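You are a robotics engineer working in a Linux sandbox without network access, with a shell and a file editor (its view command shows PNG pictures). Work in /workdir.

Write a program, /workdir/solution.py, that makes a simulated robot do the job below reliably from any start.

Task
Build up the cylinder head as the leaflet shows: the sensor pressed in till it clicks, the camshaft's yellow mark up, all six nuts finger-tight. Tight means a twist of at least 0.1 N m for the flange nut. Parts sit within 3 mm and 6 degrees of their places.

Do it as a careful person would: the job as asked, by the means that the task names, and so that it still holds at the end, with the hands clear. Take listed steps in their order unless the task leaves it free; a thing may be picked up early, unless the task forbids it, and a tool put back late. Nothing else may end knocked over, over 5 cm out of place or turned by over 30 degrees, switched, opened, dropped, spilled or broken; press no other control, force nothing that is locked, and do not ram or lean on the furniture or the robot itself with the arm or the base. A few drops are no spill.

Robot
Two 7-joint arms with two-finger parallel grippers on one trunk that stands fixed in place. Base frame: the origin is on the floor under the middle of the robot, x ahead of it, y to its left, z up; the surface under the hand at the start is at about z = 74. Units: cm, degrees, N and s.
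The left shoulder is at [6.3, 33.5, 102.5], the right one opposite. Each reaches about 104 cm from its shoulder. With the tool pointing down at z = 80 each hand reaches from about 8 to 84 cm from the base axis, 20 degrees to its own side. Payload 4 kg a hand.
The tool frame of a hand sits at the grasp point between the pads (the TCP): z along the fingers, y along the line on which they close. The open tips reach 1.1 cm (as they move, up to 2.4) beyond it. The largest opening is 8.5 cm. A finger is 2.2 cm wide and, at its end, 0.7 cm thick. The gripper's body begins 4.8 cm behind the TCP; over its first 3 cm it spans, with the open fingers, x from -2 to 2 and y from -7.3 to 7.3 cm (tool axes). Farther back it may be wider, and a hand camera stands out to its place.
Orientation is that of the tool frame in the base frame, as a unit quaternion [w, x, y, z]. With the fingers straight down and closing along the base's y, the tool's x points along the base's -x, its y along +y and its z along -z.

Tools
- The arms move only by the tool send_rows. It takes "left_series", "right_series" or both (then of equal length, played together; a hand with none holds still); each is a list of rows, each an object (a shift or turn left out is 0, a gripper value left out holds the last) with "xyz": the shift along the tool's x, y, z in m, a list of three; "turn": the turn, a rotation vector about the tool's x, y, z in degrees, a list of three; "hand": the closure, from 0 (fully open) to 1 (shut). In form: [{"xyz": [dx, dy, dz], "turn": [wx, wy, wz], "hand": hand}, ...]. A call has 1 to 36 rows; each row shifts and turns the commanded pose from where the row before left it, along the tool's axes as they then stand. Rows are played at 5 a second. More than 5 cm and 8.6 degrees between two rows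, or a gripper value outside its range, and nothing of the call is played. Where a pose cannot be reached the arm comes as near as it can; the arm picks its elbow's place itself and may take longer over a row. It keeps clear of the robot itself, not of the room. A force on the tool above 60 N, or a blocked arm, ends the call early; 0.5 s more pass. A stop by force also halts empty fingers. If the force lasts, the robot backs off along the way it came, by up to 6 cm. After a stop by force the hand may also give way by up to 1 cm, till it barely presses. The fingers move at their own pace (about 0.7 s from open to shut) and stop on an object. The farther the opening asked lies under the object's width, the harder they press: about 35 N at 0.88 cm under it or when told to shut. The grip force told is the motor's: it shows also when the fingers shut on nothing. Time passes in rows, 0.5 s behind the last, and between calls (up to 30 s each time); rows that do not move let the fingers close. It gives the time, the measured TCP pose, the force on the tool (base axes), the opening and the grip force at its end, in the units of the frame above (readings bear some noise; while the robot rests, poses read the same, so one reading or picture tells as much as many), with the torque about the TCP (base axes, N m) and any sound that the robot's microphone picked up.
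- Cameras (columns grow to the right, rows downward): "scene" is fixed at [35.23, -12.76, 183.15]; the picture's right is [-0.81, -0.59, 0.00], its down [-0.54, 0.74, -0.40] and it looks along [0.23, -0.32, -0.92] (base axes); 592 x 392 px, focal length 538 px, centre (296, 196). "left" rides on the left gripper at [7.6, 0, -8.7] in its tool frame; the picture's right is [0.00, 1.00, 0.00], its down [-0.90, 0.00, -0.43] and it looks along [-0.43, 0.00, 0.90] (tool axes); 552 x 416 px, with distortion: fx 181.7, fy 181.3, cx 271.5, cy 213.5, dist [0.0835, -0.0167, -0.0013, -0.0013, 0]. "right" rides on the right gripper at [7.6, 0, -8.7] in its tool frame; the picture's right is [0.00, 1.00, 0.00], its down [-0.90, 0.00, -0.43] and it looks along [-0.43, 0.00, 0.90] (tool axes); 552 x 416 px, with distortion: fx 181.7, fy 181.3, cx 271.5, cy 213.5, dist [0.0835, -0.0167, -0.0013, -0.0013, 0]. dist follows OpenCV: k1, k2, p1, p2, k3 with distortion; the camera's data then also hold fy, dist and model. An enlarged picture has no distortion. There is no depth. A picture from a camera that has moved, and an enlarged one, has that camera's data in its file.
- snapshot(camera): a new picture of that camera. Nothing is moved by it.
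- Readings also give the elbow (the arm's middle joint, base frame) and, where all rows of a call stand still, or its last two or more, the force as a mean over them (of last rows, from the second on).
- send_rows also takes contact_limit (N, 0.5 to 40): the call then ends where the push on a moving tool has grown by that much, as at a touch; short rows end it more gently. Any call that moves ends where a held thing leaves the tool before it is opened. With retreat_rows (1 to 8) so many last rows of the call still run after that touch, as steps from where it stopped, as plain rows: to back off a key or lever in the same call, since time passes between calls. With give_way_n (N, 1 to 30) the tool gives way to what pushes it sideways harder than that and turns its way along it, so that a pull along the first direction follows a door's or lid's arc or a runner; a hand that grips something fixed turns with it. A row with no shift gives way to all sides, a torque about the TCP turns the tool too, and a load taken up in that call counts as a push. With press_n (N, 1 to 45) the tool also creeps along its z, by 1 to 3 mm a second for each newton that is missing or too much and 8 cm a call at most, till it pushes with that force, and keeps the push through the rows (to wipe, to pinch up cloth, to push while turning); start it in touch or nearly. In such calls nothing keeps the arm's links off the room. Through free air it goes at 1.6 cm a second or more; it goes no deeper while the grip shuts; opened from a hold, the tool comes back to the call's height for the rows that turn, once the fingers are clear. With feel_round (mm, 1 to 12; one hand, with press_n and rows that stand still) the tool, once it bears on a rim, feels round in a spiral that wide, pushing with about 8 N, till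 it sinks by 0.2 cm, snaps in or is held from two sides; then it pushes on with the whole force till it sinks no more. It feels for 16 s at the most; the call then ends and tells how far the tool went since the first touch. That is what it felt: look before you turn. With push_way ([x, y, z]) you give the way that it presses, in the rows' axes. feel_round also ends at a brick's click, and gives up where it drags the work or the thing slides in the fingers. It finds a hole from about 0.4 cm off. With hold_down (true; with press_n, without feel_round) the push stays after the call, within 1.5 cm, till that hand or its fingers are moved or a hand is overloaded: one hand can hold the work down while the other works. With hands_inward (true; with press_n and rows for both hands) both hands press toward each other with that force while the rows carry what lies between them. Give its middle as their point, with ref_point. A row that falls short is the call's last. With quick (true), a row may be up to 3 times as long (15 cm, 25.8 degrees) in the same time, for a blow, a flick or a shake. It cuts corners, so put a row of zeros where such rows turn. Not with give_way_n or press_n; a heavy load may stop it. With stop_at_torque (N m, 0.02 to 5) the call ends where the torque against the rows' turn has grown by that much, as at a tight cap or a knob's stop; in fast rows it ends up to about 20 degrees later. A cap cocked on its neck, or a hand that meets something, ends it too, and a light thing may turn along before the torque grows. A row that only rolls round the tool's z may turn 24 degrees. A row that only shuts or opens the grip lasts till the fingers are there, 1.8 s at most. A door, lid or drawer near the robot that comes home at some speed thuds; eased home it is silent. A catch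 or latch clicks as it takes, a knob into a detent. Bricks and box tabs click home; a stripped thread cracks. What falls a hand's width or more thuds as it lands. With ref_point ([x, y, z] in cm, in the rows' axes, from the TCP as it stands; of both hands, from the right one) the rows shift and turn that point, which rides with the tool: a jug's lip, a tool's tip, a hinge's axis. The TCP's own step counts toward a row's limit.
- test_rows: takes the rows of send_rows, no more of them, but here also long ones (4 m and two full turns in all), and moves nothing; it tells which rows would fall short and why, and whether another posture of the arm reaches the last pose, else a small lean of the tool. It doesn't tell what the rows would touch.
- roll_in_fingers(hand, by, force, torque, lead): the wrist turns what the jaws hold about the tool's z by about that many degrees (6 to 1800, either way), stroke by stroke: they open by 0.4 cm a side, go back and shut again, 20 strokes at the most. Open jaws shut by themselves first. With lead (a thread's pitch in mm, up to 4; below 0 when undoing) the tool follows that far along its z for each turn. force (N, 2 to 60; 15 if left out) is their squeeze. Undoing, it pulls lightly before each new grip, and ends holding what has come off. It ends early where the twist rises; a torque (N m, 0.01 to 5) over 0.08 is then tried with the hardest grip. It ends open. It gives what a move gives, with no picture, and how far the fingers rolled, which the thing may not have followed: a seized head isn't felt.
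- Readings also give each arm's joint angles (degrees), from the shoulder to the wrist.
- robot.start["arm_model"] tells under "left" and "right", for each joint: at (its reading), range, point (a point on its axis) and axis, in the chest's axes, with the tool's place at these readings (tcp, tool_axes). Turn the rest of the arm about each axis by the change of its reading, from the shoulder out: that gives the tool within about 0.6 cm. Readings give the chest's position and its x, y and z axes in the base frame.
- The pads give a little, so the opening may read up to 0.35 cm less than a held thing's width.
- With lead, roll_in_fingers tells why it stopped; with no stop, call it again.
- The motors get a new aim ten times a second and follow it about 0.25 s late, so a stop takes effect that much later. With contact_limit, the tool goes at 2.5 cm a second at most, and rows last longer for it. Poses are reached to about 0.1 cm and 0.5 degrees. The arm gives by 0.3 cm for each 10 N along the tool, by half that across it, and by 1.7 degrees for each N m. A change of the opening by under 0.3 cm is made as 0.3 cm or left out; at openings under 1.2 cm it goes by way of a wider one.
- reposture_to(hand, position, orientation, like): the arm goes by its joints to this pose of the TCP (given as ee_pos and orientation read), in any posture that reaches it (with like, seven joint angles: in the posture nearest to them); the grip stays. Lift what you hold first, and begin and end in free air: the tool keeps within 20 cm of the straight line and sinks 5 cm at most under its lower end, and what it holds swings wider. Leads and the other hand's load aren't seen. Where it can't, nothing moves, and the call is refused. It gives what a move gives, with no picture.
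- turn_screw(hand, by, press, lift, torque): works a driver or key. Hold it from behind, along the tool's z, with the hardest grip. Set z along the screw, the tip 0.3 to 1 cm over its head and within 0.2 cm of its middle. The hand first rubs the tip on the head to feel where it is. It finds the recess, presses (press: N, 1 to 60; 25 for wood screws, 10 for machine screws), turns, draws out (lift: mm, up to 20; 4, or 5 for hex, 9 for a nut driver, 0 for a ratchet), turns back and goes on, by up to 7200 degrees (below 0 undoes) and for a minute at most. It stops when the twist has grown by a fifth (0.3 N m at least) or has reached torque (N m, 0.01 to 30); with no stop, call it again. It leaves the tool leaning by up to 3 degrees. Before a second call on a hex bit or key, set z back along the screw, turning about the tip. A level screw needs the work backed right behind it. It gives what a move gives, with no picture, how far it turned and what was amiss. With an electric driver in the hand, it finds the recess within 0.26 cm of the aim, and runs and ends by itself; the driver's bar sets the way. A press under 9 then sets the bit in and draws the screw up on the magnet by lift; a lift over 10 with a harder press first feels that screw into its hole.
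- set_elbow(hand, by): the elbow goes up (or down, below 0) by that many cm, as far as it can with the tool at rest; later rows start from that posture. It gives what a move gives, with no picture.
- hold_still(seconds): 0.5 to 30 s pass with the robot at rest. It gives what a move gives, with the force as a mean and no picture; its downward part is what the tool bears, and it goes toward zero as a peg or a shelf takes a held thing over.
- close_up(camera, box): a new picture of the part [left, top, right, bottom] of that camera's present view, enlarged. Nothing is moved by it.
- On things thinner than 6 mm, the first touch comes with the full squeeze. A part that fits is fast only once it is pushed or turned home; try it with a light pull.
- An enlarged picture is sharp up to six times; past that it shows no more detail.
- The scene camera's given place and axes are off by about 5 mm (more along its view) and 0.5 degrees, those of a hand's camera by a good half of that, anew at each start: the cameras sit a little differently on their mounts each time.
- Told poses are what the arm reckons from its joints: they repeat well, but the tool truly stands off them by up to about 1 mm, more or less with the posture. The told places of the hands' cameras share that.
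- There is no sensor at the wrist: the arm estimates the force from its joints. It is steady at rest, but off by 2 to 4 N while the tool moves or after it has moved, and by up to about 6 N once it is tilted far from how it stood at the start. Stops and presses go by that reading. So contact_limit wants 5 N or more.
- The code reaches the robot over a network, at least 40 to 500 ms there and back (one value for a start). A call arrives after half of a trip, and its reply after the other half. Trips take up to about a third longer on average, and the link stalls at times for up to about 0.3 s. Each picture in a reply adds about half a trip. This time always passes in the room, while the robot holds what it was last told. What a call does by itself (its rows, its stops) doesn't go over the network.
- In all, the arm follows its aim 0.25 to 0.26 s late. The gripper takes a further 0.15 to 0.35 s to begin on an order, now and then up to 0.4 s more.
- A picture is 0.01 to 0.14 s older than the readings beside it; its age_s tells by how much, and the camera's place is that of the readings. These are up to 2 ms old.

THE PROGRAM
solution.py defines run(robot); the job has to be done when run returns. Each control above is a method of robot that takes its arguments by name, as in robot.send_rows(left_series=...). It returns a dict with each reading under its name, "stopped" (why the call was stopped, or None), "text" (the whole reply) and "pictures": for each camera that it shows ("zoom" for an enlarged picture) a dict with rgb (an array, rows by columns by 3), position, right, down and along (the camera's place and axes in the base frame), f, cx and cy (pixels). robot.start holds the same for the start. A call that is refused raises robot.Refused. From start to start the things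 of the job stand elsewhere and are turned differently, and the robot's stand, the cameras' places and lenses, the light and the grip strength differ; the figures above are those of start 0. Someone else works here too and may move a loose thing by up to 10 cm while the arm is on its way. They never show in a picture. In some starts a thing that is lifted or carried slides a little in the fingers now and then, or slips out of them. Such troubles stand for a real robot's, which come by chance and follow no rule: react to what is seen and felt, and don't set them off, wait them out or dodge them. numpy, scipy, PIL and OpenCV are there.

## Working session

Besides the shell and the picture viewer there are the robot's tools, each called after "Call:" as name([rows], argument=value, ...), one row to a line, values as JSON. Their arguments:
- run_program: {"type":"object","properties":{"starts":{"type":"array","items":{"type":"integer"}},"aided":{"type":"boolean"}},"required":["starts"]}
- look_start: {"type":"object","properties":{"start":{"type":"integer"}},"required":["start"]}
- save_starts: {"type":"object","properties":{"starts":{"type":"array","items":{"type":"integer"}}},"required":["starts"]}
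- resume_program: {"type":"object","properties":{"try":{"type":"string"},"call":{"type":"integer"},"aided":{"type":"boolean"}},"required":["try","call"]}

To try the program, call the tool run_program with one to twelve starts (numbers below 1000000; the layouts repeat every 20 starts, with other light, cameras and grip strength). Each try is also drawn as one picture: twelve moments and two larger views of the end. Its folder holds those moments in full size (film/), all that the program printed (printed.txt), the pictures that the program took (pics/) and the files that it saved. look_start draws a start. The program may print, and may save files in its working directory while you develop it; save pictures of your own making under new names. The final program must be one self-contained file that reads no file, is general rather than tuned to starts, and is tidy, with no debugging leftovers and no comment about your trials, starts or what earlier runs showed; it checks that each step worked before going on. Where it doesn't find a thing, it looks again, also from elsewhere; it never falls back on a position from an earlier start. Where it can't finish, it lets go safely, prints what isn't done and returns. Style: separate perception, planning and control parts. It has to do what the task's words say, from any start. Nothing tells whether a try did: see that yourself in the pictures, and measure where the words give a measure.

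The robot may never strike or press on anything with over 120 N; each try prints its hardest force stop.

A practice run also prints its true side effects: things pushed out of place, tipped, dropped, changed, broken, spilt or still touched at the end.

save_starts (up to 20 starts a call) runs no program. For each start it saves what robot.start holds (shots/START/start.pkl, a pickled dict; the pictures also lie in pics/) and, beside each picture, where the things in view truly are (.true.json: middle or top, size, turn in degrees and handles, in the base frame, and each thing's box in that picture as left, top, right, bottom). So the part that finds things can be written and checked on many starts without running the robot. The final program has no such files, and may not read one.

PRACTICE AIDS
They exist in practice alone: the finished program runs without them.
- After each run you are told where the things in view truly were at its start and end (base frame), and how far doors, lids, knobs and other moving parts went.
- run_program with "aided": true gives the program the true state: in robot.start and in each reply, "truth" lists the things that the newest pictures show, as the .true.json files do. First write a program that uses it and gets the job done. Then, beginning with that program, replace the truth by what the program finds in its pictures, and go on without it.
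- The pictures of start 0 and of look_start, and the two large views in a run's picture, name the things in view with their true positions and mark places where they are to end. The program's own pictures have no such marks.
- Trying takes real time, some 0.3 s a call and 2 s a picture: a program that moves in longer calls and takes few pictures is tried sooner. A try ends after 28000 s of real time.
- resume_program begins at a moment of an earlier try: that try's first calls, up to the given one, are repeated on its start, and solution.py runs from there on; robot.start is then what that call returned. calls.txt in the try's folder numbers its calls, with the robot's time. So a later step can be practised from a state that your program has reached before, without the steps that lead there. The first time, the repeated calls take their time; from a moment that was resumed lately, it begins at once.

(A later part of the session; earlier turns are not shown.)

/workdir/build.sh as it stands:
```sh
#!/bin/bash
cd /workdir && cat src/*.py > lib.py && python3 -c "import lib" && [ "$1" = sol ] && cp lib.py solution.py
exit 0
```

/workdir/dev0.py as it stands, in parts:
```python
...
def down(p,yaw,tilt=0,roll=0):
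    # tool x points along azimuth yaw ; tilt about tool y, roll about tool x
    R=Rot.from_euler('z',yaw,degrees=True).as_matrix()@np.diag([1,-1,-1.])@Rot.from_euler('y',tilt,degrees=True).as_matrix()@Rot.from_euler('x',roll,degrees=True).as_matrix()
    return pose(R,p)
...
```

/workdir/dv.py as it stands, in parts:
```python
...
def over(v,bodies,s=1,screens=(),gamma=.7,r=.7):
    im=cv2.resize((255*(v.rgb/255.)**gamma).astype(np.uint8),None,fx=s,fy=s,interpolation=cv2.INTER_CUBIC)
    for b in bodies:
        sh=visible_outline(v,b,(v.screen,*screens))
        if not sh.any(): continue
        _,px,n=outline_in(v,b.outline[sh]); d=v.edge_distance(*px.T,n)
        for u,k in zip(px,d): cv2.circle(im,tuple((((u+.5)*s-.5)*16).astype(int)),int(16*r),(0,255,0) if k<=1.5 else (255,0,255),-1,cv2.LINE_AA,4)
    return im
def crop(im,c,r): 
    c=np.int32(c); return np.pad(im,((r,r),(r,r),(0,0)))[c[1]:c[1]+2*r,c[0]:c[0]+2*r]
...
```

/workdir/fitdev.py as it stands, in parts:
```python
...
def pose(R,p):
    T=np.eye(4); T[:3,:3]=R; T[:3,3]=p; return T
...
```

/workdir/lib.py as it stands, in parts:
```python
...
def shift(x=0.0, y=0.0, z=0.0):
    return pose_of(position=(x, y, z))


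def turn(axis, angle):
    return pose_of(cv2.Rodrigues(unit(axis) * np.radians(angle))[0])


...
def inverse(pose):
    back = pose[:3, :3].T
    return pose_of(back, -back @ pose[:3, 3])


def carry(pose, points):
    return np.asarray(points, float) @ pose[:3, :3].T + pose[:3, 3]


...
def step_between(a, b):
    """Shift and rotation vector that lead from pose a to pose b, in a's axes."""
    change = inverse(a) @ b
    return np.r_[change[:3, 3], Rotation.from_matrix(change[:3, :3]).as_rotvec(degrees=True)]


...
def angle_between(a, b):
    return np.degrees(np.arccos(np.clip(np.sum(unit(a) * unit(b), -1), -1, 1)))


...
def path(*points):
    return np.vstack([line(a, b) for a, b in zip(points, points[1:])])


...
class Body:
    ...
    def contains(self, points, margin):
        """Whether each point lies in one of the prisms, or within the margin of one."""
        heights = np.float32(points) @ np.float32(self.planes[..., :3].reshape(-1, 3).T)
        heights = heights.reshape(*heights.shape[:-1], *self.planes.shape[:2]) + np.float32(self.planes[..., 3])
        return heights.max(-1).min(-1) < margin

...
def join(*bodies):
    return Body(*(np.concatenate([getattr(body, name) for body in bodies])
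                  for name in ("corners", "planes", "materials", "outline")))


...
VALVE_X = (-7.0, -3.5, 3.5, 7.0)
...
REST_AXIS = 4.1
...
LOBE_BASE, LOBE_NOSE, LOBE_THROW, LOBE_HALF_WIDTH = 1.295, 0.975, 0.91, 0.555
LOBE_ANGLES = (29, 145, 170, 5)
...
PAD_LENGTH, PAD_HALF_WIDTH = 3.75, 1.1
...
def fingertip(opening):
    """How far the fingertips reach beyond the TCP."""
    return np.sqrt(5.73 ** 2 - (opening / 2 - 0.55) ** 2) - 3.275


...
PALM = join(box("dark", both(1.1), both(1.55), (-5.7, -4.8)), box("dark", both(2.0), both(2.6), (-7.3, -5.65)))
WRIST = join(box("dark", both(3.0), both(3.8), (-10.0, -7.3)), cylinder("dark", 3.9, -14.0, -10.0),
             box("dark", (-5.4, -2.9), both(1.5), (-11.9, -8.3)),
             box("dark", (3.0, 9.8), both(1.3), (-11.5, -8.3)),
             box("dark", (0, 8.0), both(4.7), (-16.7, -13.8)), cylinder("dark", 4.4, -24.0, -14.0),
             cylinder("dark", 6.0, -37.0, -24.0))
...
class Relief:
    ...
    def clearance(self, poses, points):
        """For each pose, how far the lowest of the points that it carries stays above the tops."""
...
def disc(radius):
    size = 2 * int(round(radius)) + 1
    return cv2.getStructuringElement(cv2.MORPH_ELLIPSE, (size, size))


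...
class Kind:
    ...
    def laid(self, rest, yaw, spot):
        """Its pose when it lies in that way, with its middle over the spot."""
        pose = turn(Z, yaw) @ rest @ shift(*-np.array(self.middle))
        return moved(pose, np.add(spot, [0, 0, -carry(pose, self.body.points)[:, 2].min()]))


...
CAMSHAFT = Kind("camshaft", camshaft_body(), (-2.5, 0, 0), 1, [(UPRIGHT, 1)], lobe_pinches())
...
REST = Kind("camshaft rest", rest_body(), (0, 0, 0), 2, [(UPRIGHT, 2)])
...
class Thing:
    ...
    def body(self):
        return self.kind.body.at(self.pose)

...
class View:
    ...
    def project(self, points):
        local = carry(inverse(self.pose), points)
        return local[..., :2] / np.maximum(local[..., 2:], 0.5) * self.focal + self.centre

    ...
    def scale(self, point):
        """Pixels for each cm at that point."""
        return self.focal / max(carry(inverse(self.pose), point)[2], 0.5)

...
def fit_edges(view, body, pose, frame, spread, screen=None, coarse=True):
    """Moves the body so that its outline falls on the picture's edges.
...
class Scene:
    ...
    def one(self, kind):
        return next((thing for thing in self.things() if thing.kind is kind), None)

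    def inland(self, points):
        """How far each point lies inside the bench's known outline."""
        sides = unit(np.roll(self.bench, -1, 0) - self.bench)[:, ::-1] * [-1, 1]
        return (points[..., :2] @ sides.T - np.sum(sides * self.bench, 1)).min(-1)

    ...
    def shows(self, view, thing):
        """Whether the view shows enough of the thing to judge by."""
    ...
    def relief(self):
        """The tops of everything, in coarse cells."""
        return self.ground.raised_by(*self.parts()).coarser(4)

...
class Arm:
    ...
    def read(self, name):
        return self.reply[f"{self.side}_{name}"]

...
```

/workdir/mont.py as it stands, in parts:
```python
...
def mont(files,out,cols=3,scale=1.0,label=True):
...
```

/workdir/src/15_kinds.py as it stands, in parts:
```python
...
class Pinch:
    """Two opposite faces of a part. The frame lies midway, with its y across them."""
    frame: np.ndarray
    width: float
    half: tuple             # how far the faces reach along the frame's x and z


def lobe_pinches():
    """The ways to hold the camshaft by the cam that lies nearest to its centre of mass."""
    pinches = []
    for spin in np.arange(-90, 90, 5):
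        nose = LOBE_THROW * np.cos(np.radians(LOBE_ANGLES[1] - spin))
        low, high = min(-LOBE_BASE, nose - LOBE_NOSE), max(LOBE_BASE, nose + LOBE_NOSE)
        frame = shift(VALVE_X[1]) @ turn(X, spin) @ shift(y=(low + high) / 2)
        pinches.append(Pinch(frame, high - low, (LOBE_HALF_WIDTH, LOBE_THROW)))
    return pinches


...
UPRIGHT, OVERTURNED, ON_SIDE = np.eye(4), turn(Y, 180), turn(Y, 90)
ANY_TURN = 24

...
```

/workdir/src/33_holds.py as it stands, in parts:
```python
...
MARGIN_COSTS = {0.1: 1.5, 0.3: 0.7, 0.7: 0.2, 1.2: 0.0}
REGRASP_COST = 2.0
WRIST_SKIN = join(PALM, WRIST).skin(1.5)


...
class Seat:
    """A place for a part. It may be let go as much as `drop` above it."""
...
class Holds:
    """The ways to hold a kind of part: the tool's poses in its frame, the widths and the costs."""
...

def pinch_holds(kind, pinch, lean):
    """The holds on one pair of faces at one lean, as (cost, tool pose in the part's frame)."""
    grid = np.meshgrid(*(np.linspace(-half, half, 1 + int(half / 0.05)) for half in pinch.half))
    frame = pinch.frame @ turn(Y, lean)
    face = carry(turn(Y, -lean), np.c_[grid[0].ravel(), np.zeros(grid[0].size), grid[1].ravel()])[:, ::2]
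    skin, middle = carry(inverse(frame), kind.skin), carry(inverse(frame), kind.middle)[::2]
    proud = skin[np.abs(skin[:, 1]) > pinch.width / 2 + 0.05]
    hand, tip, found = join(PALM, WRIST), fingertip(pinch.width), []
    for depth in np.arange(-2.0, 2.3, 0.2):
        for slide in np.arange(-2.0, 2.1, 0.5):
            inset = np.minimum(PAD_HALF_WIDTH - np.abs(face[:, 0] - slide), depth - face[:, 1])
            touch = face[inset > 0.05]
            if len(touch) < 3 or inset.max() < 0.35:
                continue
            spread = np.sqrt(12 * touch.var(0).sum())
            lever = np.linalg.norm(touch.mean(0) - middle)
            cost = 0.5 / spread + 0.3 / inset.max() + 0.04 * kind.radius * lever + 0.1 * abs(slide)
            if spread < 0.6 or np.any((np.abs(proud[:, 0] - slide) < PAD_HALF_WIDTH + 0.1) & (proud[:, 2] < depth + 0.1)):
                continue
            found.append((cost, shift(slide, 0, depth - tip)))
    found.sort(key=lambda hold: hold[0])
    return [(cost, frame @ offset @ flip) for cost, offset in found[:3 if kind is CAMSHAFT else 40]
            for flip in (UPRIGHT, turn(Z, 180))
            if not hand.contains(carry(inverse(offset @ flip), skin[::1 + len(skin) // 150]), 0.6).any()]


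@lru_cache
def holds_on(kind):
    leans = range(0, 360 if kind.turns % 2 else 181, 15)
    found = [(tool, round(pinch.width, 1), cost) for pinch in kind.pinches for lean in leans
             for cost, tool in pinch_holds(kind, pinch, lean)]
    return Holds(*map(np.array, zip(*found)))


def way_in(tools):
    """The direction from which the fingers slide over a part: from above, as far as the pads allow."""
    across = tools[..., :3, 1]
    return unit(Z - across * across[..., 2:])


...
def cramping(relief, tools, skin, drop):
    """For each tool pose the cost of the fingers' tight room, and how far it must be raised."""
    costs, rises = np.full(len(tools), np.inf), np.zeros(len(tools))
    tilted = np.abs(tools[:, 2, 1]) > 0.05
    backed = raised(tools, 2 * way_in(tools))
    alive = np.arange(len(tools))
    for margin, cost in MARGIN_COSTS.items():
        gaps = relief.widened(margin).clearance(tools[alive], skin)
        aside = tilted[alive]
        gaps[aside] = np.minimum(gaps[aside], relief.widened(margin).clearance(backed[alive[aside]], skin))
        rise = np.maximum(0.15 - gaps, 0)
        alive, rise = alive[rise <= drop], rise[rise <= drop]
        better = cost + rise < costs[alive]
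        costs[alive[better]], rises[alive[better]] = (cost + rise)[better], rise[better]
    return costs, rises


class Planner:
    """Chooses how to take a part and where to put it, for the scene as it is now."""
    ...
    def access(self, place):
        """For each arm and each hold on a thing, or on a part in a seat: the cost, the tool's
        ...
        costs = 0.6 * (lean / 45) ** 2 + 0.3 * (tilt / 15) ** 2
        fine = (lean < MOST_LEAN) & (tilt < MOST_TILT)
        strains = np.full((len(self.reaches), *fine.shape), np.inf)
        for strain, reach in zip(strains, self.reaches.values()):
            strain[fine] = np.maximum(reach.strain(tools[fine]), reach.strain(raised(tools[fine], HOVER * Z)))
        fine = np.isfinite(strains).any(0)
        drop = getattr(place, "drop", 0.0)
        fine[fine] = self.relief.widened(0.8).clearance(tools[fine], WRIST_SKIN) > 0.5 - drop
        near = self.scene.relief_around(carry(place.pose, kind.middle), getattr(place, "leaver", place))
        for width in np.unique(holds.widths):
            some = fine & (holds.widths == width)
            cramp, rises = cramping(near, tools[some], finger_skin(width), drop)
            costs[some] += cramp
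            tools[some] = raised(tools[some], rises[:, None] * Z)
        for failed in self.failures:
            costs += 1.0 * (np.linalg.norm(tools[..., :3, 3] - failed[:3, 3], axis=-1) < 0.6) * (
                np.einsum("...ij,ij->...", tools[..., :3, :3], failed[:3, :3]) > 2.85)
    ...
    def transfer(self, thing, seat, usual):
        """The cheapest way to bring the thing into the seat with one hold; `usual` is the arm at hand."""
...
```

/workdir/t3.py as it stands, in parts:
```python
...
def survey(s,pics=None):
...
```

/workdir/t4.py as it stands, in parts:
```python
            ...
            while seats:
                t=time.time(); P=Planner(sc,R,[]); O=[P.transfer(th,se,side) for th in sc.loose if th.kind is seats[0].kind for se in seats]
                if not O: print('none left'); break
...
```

```bash
cd /workdir; export OMP_NUM_THREADS=1 OPENBLAS_NUM_THREADS=1; python3 - <<'E'
s=open('src/33_holds.py').read()
a=s.index('def pinch_holds'); b=s.index('def way_in')
s=s[:a]+'''def pinch_holds(kind, pinch, lean):
    """The holds on one pair of faces at one lean, as (cost, tool pose in the part's frame)."""
    frame = pinch.frame @ turn(Y, lean)
    grid = np.meshgrid(*(np.linspace(-half, half, 1 + int(half / 0.05)) for half in pinch.half))
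    face = carry(turn(Y, -lean), np.c_[grid[0].ravel(), np.zeros(grid[0].size), grid[1].ravel()])[:, ::2]
    skin, middle = carry(inverse(frame), kind.skin), carry(inverse(frame), kind.middle)[::2]
    proud = skin[np.abs(skin[:, 1]) > pinch.width / 2 + 0.05]
    sparse, tip = skin[::1 + len(skin) // 80], fingertip(pinch.width)
    for slide in np.arange(-2.0, 2.1, 0.5) if pinch.sliding else (0.0,):
        beside = np.abs(face[:, 0] - slide) < PAD_HALF_WIDTH - 0.05
        if beside.sum() < 3:
            continue
        deepest = proud[np.abs(proud[:, 0] - slide) < PAD_HALF_WIDTH + 0.1, 2].min(initial=np.inf) - 0.1
        for depth in face[beside, 1].min() + np.array([0.45, 0.6, 0.75, 0.9, 1.1, 1.35, 1.65, 2.0, 2.5]):
            touch = face[beside & (face[:, 1] < depth - 0.05)]
            inset = np.minimum(PAD_HALF_WIDTH - np.abs(touch[:, 0] - slide), depth - touch[:, 1]).max()
            spread, lever = np.sqrt(12 * touch.var(0).sum()), np.linalg.norm(touch.mean(0) - middle)
            if depth > deepest or inset < 0.35 or spread < 0.6:
                continue
            cost = 0.5 / spread + 0.3 / inset + 0.04 * kind.radius * lever + 0.1 * abs(slide) + 0.1 * pinch.width
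            for flip in (UPRIGHT, turn(Z, 180)):
                tool = shift(slide, 0, depth - tip) @ flip
                if not HAND.contains(carry(inverse(tool), sparse), 0.6).any():
                    yield cost, frame @ tool


@lru_cache
def holds_on(kind):
    leans = range(0, 360 if kind.turns % 2 else 181, 15)
    found = [(tool, round(pinch.width, 1), cost) for pinch in kind.pinches for lean in leans
             for cost, tool in pinch_holds(kind, pinch, lean)]
    return Holds(*map(np.array, zip(*found)))


'''+s[b:]
s=s.replace("WRIST_SKIN = join(PALM, WRIST).skin(1.5)","HAND = join(PALM, WRIST)\nHAND_SKIN = HAND.skin(2.0)").replace("WRIST_SKIN","HAND_SKIN")
s=s.replace('''    alive = np.arange(len(tools))
''','''    lowest = skin[skin[:, 2] > skin[:, 2].max() - 0.05][::3]
    alive = np.flatnonzero(relief.clearance(tools, lowest) > 0.15 - drop)
''')
open('src/33_holds.py','w').write(s)
s=open('src/15_kinds.py').read()
s=s.replace("    half: tuple             # how far the faces reach along the frame's x and z\n","    half: tuple             # how far the faces reach along the frame's x and z\n    sliding: bool = True    # whether the pads may sit off its middle\n")
s=s.replace("(LOBE_HALF_WIDTH, LOBE_THROW)))","(LOBE_HALF_WIDTH, 0.3), False))").replace("np.arange(-90, 90, 5)","np.arange(-90, 90, 7.5)")
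s=s.replace('''        nose = LOBE_THROW * np.cos(np.radians(LOBE_ANGLES[1] - spin))
        low, high = min(-LOBE_BASE, nose - LOBE_NOSE), max(LOBE_BASE, nose + LOBE_NOSE)
        frame = shift(VALVE_X[1]) @ turn(X, spin) @ shift(y=(low + high) / 2)
''','''        _, nose, rise = turn(X, LOBE_ANGLES[1] - spin)[:3, 1] * LOBE_THROW
        low, high = min(-LOBE_BASE, nose - LOBE_NOSE), max(LOBE_BASE, nose + LOBE_NOSE)
        frame = shift(VALVE_X[1]) @ turn(X, spin) @ shift(0, (low + high) / 2, min(rise, 0) - 0.3)
''')
s=s.replace("ANY_TURN = 24","ANY_TURN = 16")
open('src/15_kinds.py','w').write(s)
E
./build.sh; python3 t4.py 20 32 37
```

```text
Traceback (most recent call last):
  File "/workdir/t4.py", line 8, in <module>
    t=time.time(); h=holds_on(k); print(k.name,len(h.costs),round(time.time()-t,1),h.costs.min().round(2),h.costs.max().round(2),len(finger_skin(h.widths[0])),len(WRIST_SKIN))
                                                                                                                                                                   ^^^^^^^^^^
NameError: name 'WRIST_SKIN' is not defined
```

```bash
cd /workdir; export OMP_NUM_THREADS=1 OPENBLAS_NUM_THREADS=1; python3 - <<'E'
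s=open('src/33_holds.py').read()
s=s.replace("for slide in np.arange(-2.0, 2.1, 0.5) if pinch.sliding else (0.0,):","for slide in (0.0,) if pinch.whole else np.arange(-2.0, 2.1, 0.5):")
s=s.replace('''        for depth in face[beside, 1].min() + np.array([0.45, 0.6, 0.75, 0.9, 1.1, 1.35, 1.65, 2.0, 2.5]):
''','''        for depth in face[:, 1].max() + DEPTHS[:6:2] if pinch.whole else face[beside, 1].min() + DEPTHS:
''')
s=s.replace("REGRASP_COST = 2.0\n","REGRASP_COST = 2.0\nDEPTHS = np.array([0.45, 0.6, 0.75, 0.9, 1.1, 1.35, 1.65, 2.0, 2.5])\n")
open('src/33_holds.py','w').write(s)
s=open('src/15_kinds.py').read()
s=s.replace("    sliding: bool = True    # whether the pads may sit off its middle\n","    whole: bool = False     # whether the pads have to cover all of them\n")
s=s.replace("min(rise, 0) - 0.3)","rise / 2)").replace("(LOBE_HALF_WIDTH, 0.3), False))","(LOBE_HALF_WIDTH, abs(rise) / 2), True))")
open('src/15_kinds.py','w').write(s)
E
./build.sh; sed -i 's/WRIST_SKIN/HAND_SKIN/' t4.py; python3 t4.py 20 32 37
```

```text
lash adjuster 1174 0.1 0.59 1.75 1329 534
roller follower 5728 0.6 0.6 2.41 1330 534
sensor 1214 0.1 0.69 2.06 1272 534
bearing cap 3448 0.3 0.64 2.65 1307 534
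flange nut 172 0.0 1.01 1.85 1348 534
camshaft 1538 0.3 1.49 1.98 1307 534
== 20
adjuster [-9. 11.  2.] [-0.  0.  1.] r 2.18 1.2 0 0 [0.  0.  4.4] 0.4
adjuster [ -4. -13.   2.] [-0. -0.  1.] r 1.79 1.2 0 0 [0.  0.  4.4] 0.3
adjuster [-31.   8.   2.] [-0.  0.  1.] r 2.03 1.2 15 15 [-0.39 -0.    4.46] 0.2
adjuster [-39.   4.   2.] [ 0. -0.  1.] r 2.47 1.2 15 15 [-0.39 -0.    4.46] 0.1
follower [-12.  18.   1.] [0. 0. 1.] r 2.51 5.9 15 15 [-0.1   0.    2.44] 0.2
follower [-20.  20.   1.] [-0. -0.  1.] r 2.86 1.4 15 15 [0.34 0.   3.45] 0.2
follower [  8. -11.   1.] [-0. -0.  1.] r 3.25 5.9 15 15 [-0.1  -0.    2.44] 0.1
follower [-44.   4.   1.] [0. 0. 1.] r 4.0 1.4 30 30 [-1.7  -0.    4.34] 0.1
sensor   [-12. -11.   1.] [-1. -0. -0.] l inf 1.9 90 180 [ 0.5  -0.    1.79] 0.1
camshaft [23.  3.  4.] [0. 0. 1.] r 1.99 3.0 0 0 [-3.5   0.21  1.92] 0.1
ring cap [36.  3.  1.] [0. 0. 1.] r 1.35 1.8 0 0 [-0.    0.    3.64] 0.3
ring cap [10. 15.  1.] [-0.  0.  1.] r 1.7 1.8 0 0 [0.   0.   3.64] 0.2
ring cap [ 36. -15.   1.] [0. 0. 1.] r 2.03 1.8 15 15 [-0.27 -0.    3.74] 0.1
ange nut [31.  7.  0.] [ 0. -0.  1.] r 1.37 1.3 0 0 [-0.   0.   3.1] 0.3
ange nut [31. 22.  0.] [ 0. -0.  1.] r 1.37 1.3 0 0 [0.  0.  3.1] 0.2
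ange nut [ 15. -11.   0.] [-0. -0.  1.] r 1.54 1.3 0 0 [0.  0.  3.1] 0.2
ange nut [ 17. -16.   0.] [-0. -0.  1.] r 1.76 1.3 0 0 [0.  0.  3.1] 0.1
ange nut [36. -4.  1.] [ 0. -0. -1.] l inf 1.3 60 120 [1.56 0.   1.96] 0.1
ange nut [42.  4.  1.] [-0.  0. -1.] l inf 1.3 60 120 [1.56 0.   1.96] 0.0
== 32
adjuster [-43.  -9.   2.] [ 0. -0.  1.] l 1.79 1.2 0 0 [-0.   0.   4.4] 0.4
adjuster [ -6. -13.   2.] [-0. -0.  1.] l 1.8 1.2 0 0 [-0.   0.   4.4] 0.3
adjuster [-42. -13.   2.] [ 0. -0.  1.] l 1.8 1.2 0 0 [-0.  -0.   4.4] 0.2
adjuster [-33.  17.   2.] [-0.  0.  1.] l 1.97 1.2 15 15 [-0.39 -0.    4.46] 0.1
follower [-38.  -2.   2.] [ 0. -0.  1.] l 2.15 5.9 0 0 [-0.    0.    2.14] 0.2
follower [-10. -13.   1.] [ 0. -0.  1.] l 2.81 1.4 15 15 [-1.16 -0.    2.75] 0.2
follower [-27. -11.   2.] [-0. -0.  1.] l 3.92 1.4 15 15 [1.66 0.   2.62] 0.1
follower [-16.  -9.   1.] [ 1. -0.  0.] l inf 1.4 90 180 [2. 0. 2.] 0.1
sensor   [-16.  -1.   2.] [-1. -0. -0.] l 6.17 1.9 49 45 [ 0.88 -0.    3.57] 0.1
camshaft [-8. 15.  2.] [-0.1 -0.2  1. ] l inf 2.8 79 90 [3.5  0.1  1.94] 0.1
ring cap [  0. -12.   1.] [ 0. -0.  1.] l 1.69 1.8 15 15 [-0.23 -0.    3.91] 0.2
ring cap [51.  5.  1.] [-0. -0.  1.] r 2.31 1.8 15 15 [-0.23 -0.    3.91] 0.2
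ring cap [29. -7.  1.] [ 0. -0.  1.] r 2.21 1.8 15 15 [-0.23 -0.    3.91] 0.1
ange nut [35. 10.  0.] [0. 0. 1.] r 1.37 1.3 0 0 [-0.   0.   3.1] 0.3
ange nut [ 13. -14.   0.] [-0. -0.  1.] r 1.37 1.3 0 0 [-0.   0.   3.1] 0.2
ange nut [ 16. -11.   0.] [-0. -0.  1.] r 1.39 1.3 0 0 [-0.   0.   3.1] 0.2
ange nut [31. 12.  0.] [ 0. -0.  1.] r 1.99 1.3 15 15 [-1.17 -0.    3.1 ] 0.1
ange nut [36. 22.  0.] [0. 0. 1.] r 2.64 1.3 30 30 [-0.33 -0.    3.13] 0.1
ange nut [33.  1.  1.] [-0. -0. -1.] l inf 1.3 60 120 [1.56 0.   1.96] 0.0
== 37
adjuster [  0. -12.   2.] [ 0. -0.  1.] l 1.8 1.2 0 0 [-0.   0.   4.4] 0.4
adjuster [-30. -14.   2.] [0. 0. 1.] l 1.81 1.2 0 0 [0.  0.  4.4] 0.3
adjuster [-30.   6.   2.] [ 0. -0.  1.] l 1.82 1.2 0 0 [0.  0.  4.4] 0.2
adjuster [-18.  -7.   1.] [-1. -0. -0.] l inf 1.2 90 180 [ 0.5  -0.    1.55] 0.1
follower [-43. -13.   1.] [-0. -0.  1.] l 2.32 5.9 0 0 [-0.5   0.    2.14] 0.2
follower [ -7. -12.   1.] [0. 0. 1.] l 2.51 1.4 0 0 [-0.    0.    2.75] 0.2
follower [-17.  13.   1.] [0. 0. 1.] l 2.66 1.4 15 15 [-1.16 -0.    2.75] 0.1
follower [-13. -10.   1.] [-0.  0.  1.] l 2.79 1.4 15 15 [0.34 0.   2.95] 0.1
sensor   [-42.  -4.   1.] [-1.  0.  0.] l 4.71 1.9 45 45 [-0.88 -0.    3.57] 0.1
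camshaft [22.  6.  4.] [-0.  0.  1.] l 2.74 3.0 15 15 [-3.45  0.21  0.87] 0.1
ring cap [44.  3.  1.] [-0.  0.  1.] r 1.93 1.8 15 15 [-0.23 -0.    3.91] 0.3
ring cap [35. 16.  1.] [-0.  0.  1.] r 2.5 6.6 30 30 [-0.45 -0.    2.41] 0.2
ring cap [35.  3.  1.] [-0.  0.  1.] l 3.05 6.6 30 30 [-0.45 -0.    2.41] 0.1
ange nut [ 26. -12.   0.] [0. 0. 1.] l 1.37 1.3 0 0 [ 0.  -0.   3.1] 0.3
ange nut [36. -7.  0.] [-0.  0.  1.] l 1.99 1.3 15 15 [-1.17 -0.    3.1 ] 0.2
ange nut [ 38. -11.   0.] [-0.  0.  1.] l 1.99 1.3 15 15 [-1.17 -0.    3.1 ] 0.2
ange nut [ 4. 16.  0.] [ 0. -0.  1.] l 2.15 1.3 15 15 [-1.17 -0.    3.1 ] 0.1
ange nut [40. 22.  0.] [0. 0. 1.] r 3.05 1.3 30 30 [-0.33 -0.    3.13] 0.1
ange nut [53.  6.  0.] [ 0. -0.  1.] r 3.29 1.3 30 30 [-0.33 -0.    3.13] 0.1
```

```bash
cd /workdir; export OMP_NUM_THREADS=1 OPENBLAS_NUM_THREADS=1; python3 - <<'E'
s=open('src/33_holds.py').read()
s=s.replace('''getattr(place, "leaver", place))''','''self.scene.one(kind) if kind is CAMSHAFT else place)''')
s+='''
    def free_spots(self, kind, count=6):
        """Flat and roomy places, near the head and the robot, where a part may be set down."""
        heights = self.relief.heights
        points = self.relief.points(np.indices(heights.shape)[::-1].reshape(2, -1).T).reshape(*heights.shape, 3)
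        points[..., 2] = heights
        flat = cv2.morphologyEx(heights, cv2.MORPH_GRADIENT, disc(1)) < 0.05
        flat &= (heights < self.scene.level + 1) & (self.scene.inland(points) > 1)
        room = cv2.distanceTransform(np.uint8(flat), cv2.DIST_L2, 5) * self.relief.cell - kind.radius
        far = np.min([np.linalg.norm((points - reach.shoulder)[..., :2], axis=-1) for reach in self.reaches.values()], 0)
        merit = (np.minimum(room, 4) - 0.2 * np.maximum(far - 62, 0)
                 - 0.05 * np.linalg.norm(points - self.scene.head.middle, axis=-1))
        merit[room < 0.6] = -np.inf
        for _ in range(count):
            best = np.unravel_index(merit.argmax(), merit.shape)
            if np.isfinite(merit[best]):
                yield points[best]
                merit[np.linalg.norm(points - points[best], axis=-1) < 10] = -np.inf

    def stops(self, kind, rests):
        """Places where a part may be set down, to be taken anew."""
        if kind is CAMSHAFT:
            return [Seat(kind, rest.pose @ shift(z=REST_AXIS) @ turn(Z, yaw) @ turn(X, roll))
                    for rest in self.scene.fixtures if rest.kind is REST for yaw in (0, 180) for roll in range(0, 360, 30)]
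        return [Seat(kind, kind.laid(rest, yaw, spot)) for spot in self.free_spots(kind)
                for rest, like in rests for yaw in range(0, 360 // like, 30)]

    def onward_costs(self, seats, stops):
        """For each stop, the cost of all the transfers that lead from there to a seat."""
        costs = np.array([[self.access(place)[side][0] for side in self.reaches] for place in (*seats, *stops)])
        onward = np.r_[np.zeros(len(seats)), np.full(len(stops), np.inf)]
        for _ in range(3):
            putting = holds_on(seats[0].kind).costs + (costs + onward[:, None, None]).min(0)
            onward[len(seats):] = REGRASP_COST + (costs[len(seats):] + putting).min((1, 2))
        return onward[len(seats):]

    def next_transfer(self, things, seats, usual):
        """The transfer that best begins to bring one of the things into one of the seats, or None."""
        kind = seats[0].kind
        best = min((self.transfer(thing, seat, usual) for thing in things for seat in seats), key=lambda way: way.cost)
        for rests, good_enough in ((kind.rests[:1], 5.5), (kind.rests, 9.0)):
            if best.cost < good_enough:
                break
            stops = self.stops(kind, rests)
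            for stop, onward in zip(stops, self.onward_costs(seats, stops)):
                for thing in things:
                    way = self.transfer(thing, stop, usual)
                    way.cost += onward
                    best = min(best, way, key=lambda way: way.cost)
        return best if np.isfinite(best.cost) else None
'''
open('src/33_holds.py','w').write(s)
s=open('t4.py').read()
a=s.index("                t=time.time(); P="); 
s=s[:a]+'''                t=time.time(); P=Planner(sc,R,[]); TH=[th for th in sc.loose if th.kind is seats[0].kind]
                o=TH and P.next_transfer(TH,seats,side)
                if not o: print('NONE',seats[0].kind.name,[(carry(inverse(sc.head.pose),x.middle).round(0),x.pose[2,:3].round(1)) for x in TH]); break
                side=o.side; L=lambda T:round(float(angle_between(T[:3,2],-Z))); st=not any(o.seat is x for x in seats)
                if st or o.cost>3.5: print(f'{o.thing.kind.name[-8:]:8}',carry(inverse(sc.head.pose),o.thing.middle).round(0),o.thing.pose[2,:3].round(1),side[0],round(o.cost,2),o.width,L(o.pick),L(o.place),step_between(o.pick,o.thing.pose)[:3].round(2),round(time.time()-t,1),st and (carry(inverse(sc.head.pose),o.goal[:3,3]).round(1),o.goal[2,:3].round(1)))
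                if st: o.thing.pose=o.goal; continue
                sc.loose.remove(o.thing); sc.fitted.append(Thing(o.thing.kind,o.seat.pose)); seats[:]=[x for x in seats if x is not o.seat]
'''
open('t4.py','w').write(s)
E
./build.sh; python3 t4.py 20 36 26 32 37 38 27 | tail -n +7
```

```text
== 20
follower [-44.   4.   1.] [0. 0. 1.] r 4.0 1.4 30 30 [-1.7  -0.    4.34] 0.1 False
sensor   [-12. -11.   1.] [-1. -0. -0.] r 6.7 1.9 15 15 [ 1.21 -0.    2.27] 2.6 (array([-10.6,  14.1,   1. ]), array([-1.,  0.,  0.]))
NONE flange nut [(array([36., -4.,  1.]), array([ 0., -0., -1.])), (array([42.,  4.,  1.]), array([-0.,  0., -1.]))]
== 36
NONE lash adjuster [(array([-4., -7.,  2.]), array([-0., -0.,  1.]))]
sensor   [-12. -14.   1.] [-1. -0. -0.] r 6.86 1.9 60 30 [0.13 0.   3.12] 0.5 (array([35.2, -8.4,  1.6]), array([0., 0., 1.]))
NONE flange nut [(array([34., -0.,  1.]), array([-0., -0., -1.]))]
== 26
NONE roller follower [(array([-18.,  -2.,   1.]), array([ 1., -0., -0.]))]
sensor   [-7. 12.  1.] [-1.  0. -0.] l 7.83 1.9 15 15 [-1.71 -0.    1.49] 2.4 (array([-48.9,  -5.3,   1. ]), array([-1., -0.,  0.]))
sensor   [-48.  -5.   1.] [-1. -0.  0.] l 4.5 1.9 45 45 [-0.88 -0.    3.57] 0.1 False
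NONE flange nut [(array([32.,  5.,  1.]), array([ 0., -0., -1.])), (array([41.,  1.,  1.]), array([-0.,  0., -1.]))]
== 32
follower [-27. -11.   2.] [-0. -0.  1.] l 3.92 1.4 15 15 [1.66 0.   2.62] 0.1 False
NONE roller follower [(array([-16.,  -9.,   1.]), array([ 1., -0.,  0.]))]
sensor   [-16.  -1.   2.] [-1. -0. -0.] l 6.17 1.9 49 45 [ 0.88 -0.    3.57] 0.5 False
camshaft [-8. 15.  2.] [-0.1 -0.2  1. ] l 6.46 2.8 15 17 [ 3.28 -0.08  2.71] 0.5 (array([22.8, -0.1,  4. ]), array([-0. , -0.5,  0.9]))
NONE flange nut [(array([33.,  1.,  1.]), array([-0., -0., -1.]))]
== 37
NONE lash adjuster [(array([-18.,  -7.,   1.]), array([-1., -0., -0.]))]
sensor   [-42.  -4.   1.] [-1.  0.  0.] l 4.71 1.9 45 45 [-0.88 -0.    3.57] 0.1 False
== 38
NONE lash adjuster []
sensor   [-42.  -5.   1.] [-1. -0. -0.] l 6.77 1.9 30 60 [-0.08 -0.    2.34] 0.5 (array([  0. , -12. ,   1.6]), array([-0.,  0.,  1.]))
camshaft [ 2. 17.  2.] [-0.1 -0.2  1. ] r 6.24 3.1 22 17 [ 3.33 -0.24  2.03] 0.5 (array([22.8,  0.1,  4.1]), array([-0., -0.,  1.]))
NONE flange nut [(array([35.,  1.,  1.]), array([-0., -0., -1.])), (array([38., -3.,  1.]), array([-0.,  0., -1.]))]
== 27
NONE roller follower []
sensor   [-26. -14.   1.] [-1. -0.  0.] l 6.03 1.9 15 15 [1.21 0.   1.63] 2.4 (array([-30.5,  21.5,   0.9]), array([-1.,  0.,  0.]))
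NONE flange nut [(array([41.,  5.,  1.]), array([ 0., -0., -1.]))]
```

```bash
cd /workdir; export OMP_NUM_THREADS=1 OPENBLAS_NUM_THREADS=1; cat > /tmp/q.py <<'E'
import sys; sys.path.insert(0,'/workdir')
from t4 import *
I=[]
for s in (20,26,38):
    sc,W,T,_,_=survey(s)
    for th in sc.loose:
        if th.kind is NUT:
            v=max([v for v in T if sc.shows(v,th)],key=lambda v:v.scale(th.middle)); o=[]
            for rest,like in NUT.rests[:2]:
                fs=[fit_edges(v,NUT.body,p,shift(*th.middle),(.13,.13,.05,.2,.2,5)) for p in [NUT.laid(rest,y,th.middle*[1,1,0]+[0,0,74]) for y in (0,15,30,45)]]
                f=max(fs,key=lambda f:f.support); o.append((round(f.support,2),f.samples))
                I.append(crop(over(v,[NUT.body.at(f.pose)],4,r=.8),v.project(th.middle)*4,70))
            print(s,th.pose[2,2].round(),round(th.support,2),o)
mont(I,'v/a.png',12,.9)
E
python3 /tmp/q.py
```

```text
20 1.0 0.77 [(np.float64(0.91), 149), (np.float64(0.62), 108)]
20 1.0 0.86 [(np.float64(0.86), 152), (np.float64(0.48), 106)]
20 -1.0 0.88 [(np.float64(0.83), 126), (np.float64(0.9), 79)]
20 1.0 0.8 [(np.float64(0.85), 131), (np.float64(0.63), 86)]
20 -1.0 0.87 [(np.float64(0.92), 128), (np.float64(0.83), 78)]
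20 1.0 0.87 [(np.float64(0.94), 121), (np.float64(0.89), 85)]
26 1.0 0.91 [(np.float64(0.9), 148), (np.float64(0.51), 109)]
26 1.0 0.89 [(np.float64(0.89), 148), (np.float64(0.61), 108)]
26 -1.0 0.91 [(np.float64(0.97), 115), (np.float64(0.91), 66)]
26 -1.0 0.92 [(np.float64(0.91), 129), (np.float64(0.92), 77)]
26 1.0 0.84 [(np.float64(0.87), 119), (np.float64(0.81), 84)]
26 1.0 0.87 [(np.float64(0.86), 148), (np.float64(0.59), 108)]
38 1.0 0.86 [(np.float64(0.82), 149), (np.float64(0.6), 108)]
38 1.0 0.62 [(np.float64(0.84), 152), (np.float64(0.63), 108)]
38 -1.0 0.97 [(np.float64(0.88), 129), (np.float64(1.0), 75)]
38 -1.0 0.95 [(np.float64(0.94), 129), (np.float64(0.92), 77)]
38 1.0 0.91 [(np.float64(0.89), 150), (np.float64(0.69), 108)]
38 1.0 0.85 [(np.float64(0.79), 150), (np.float64(0.69), 104)]
```

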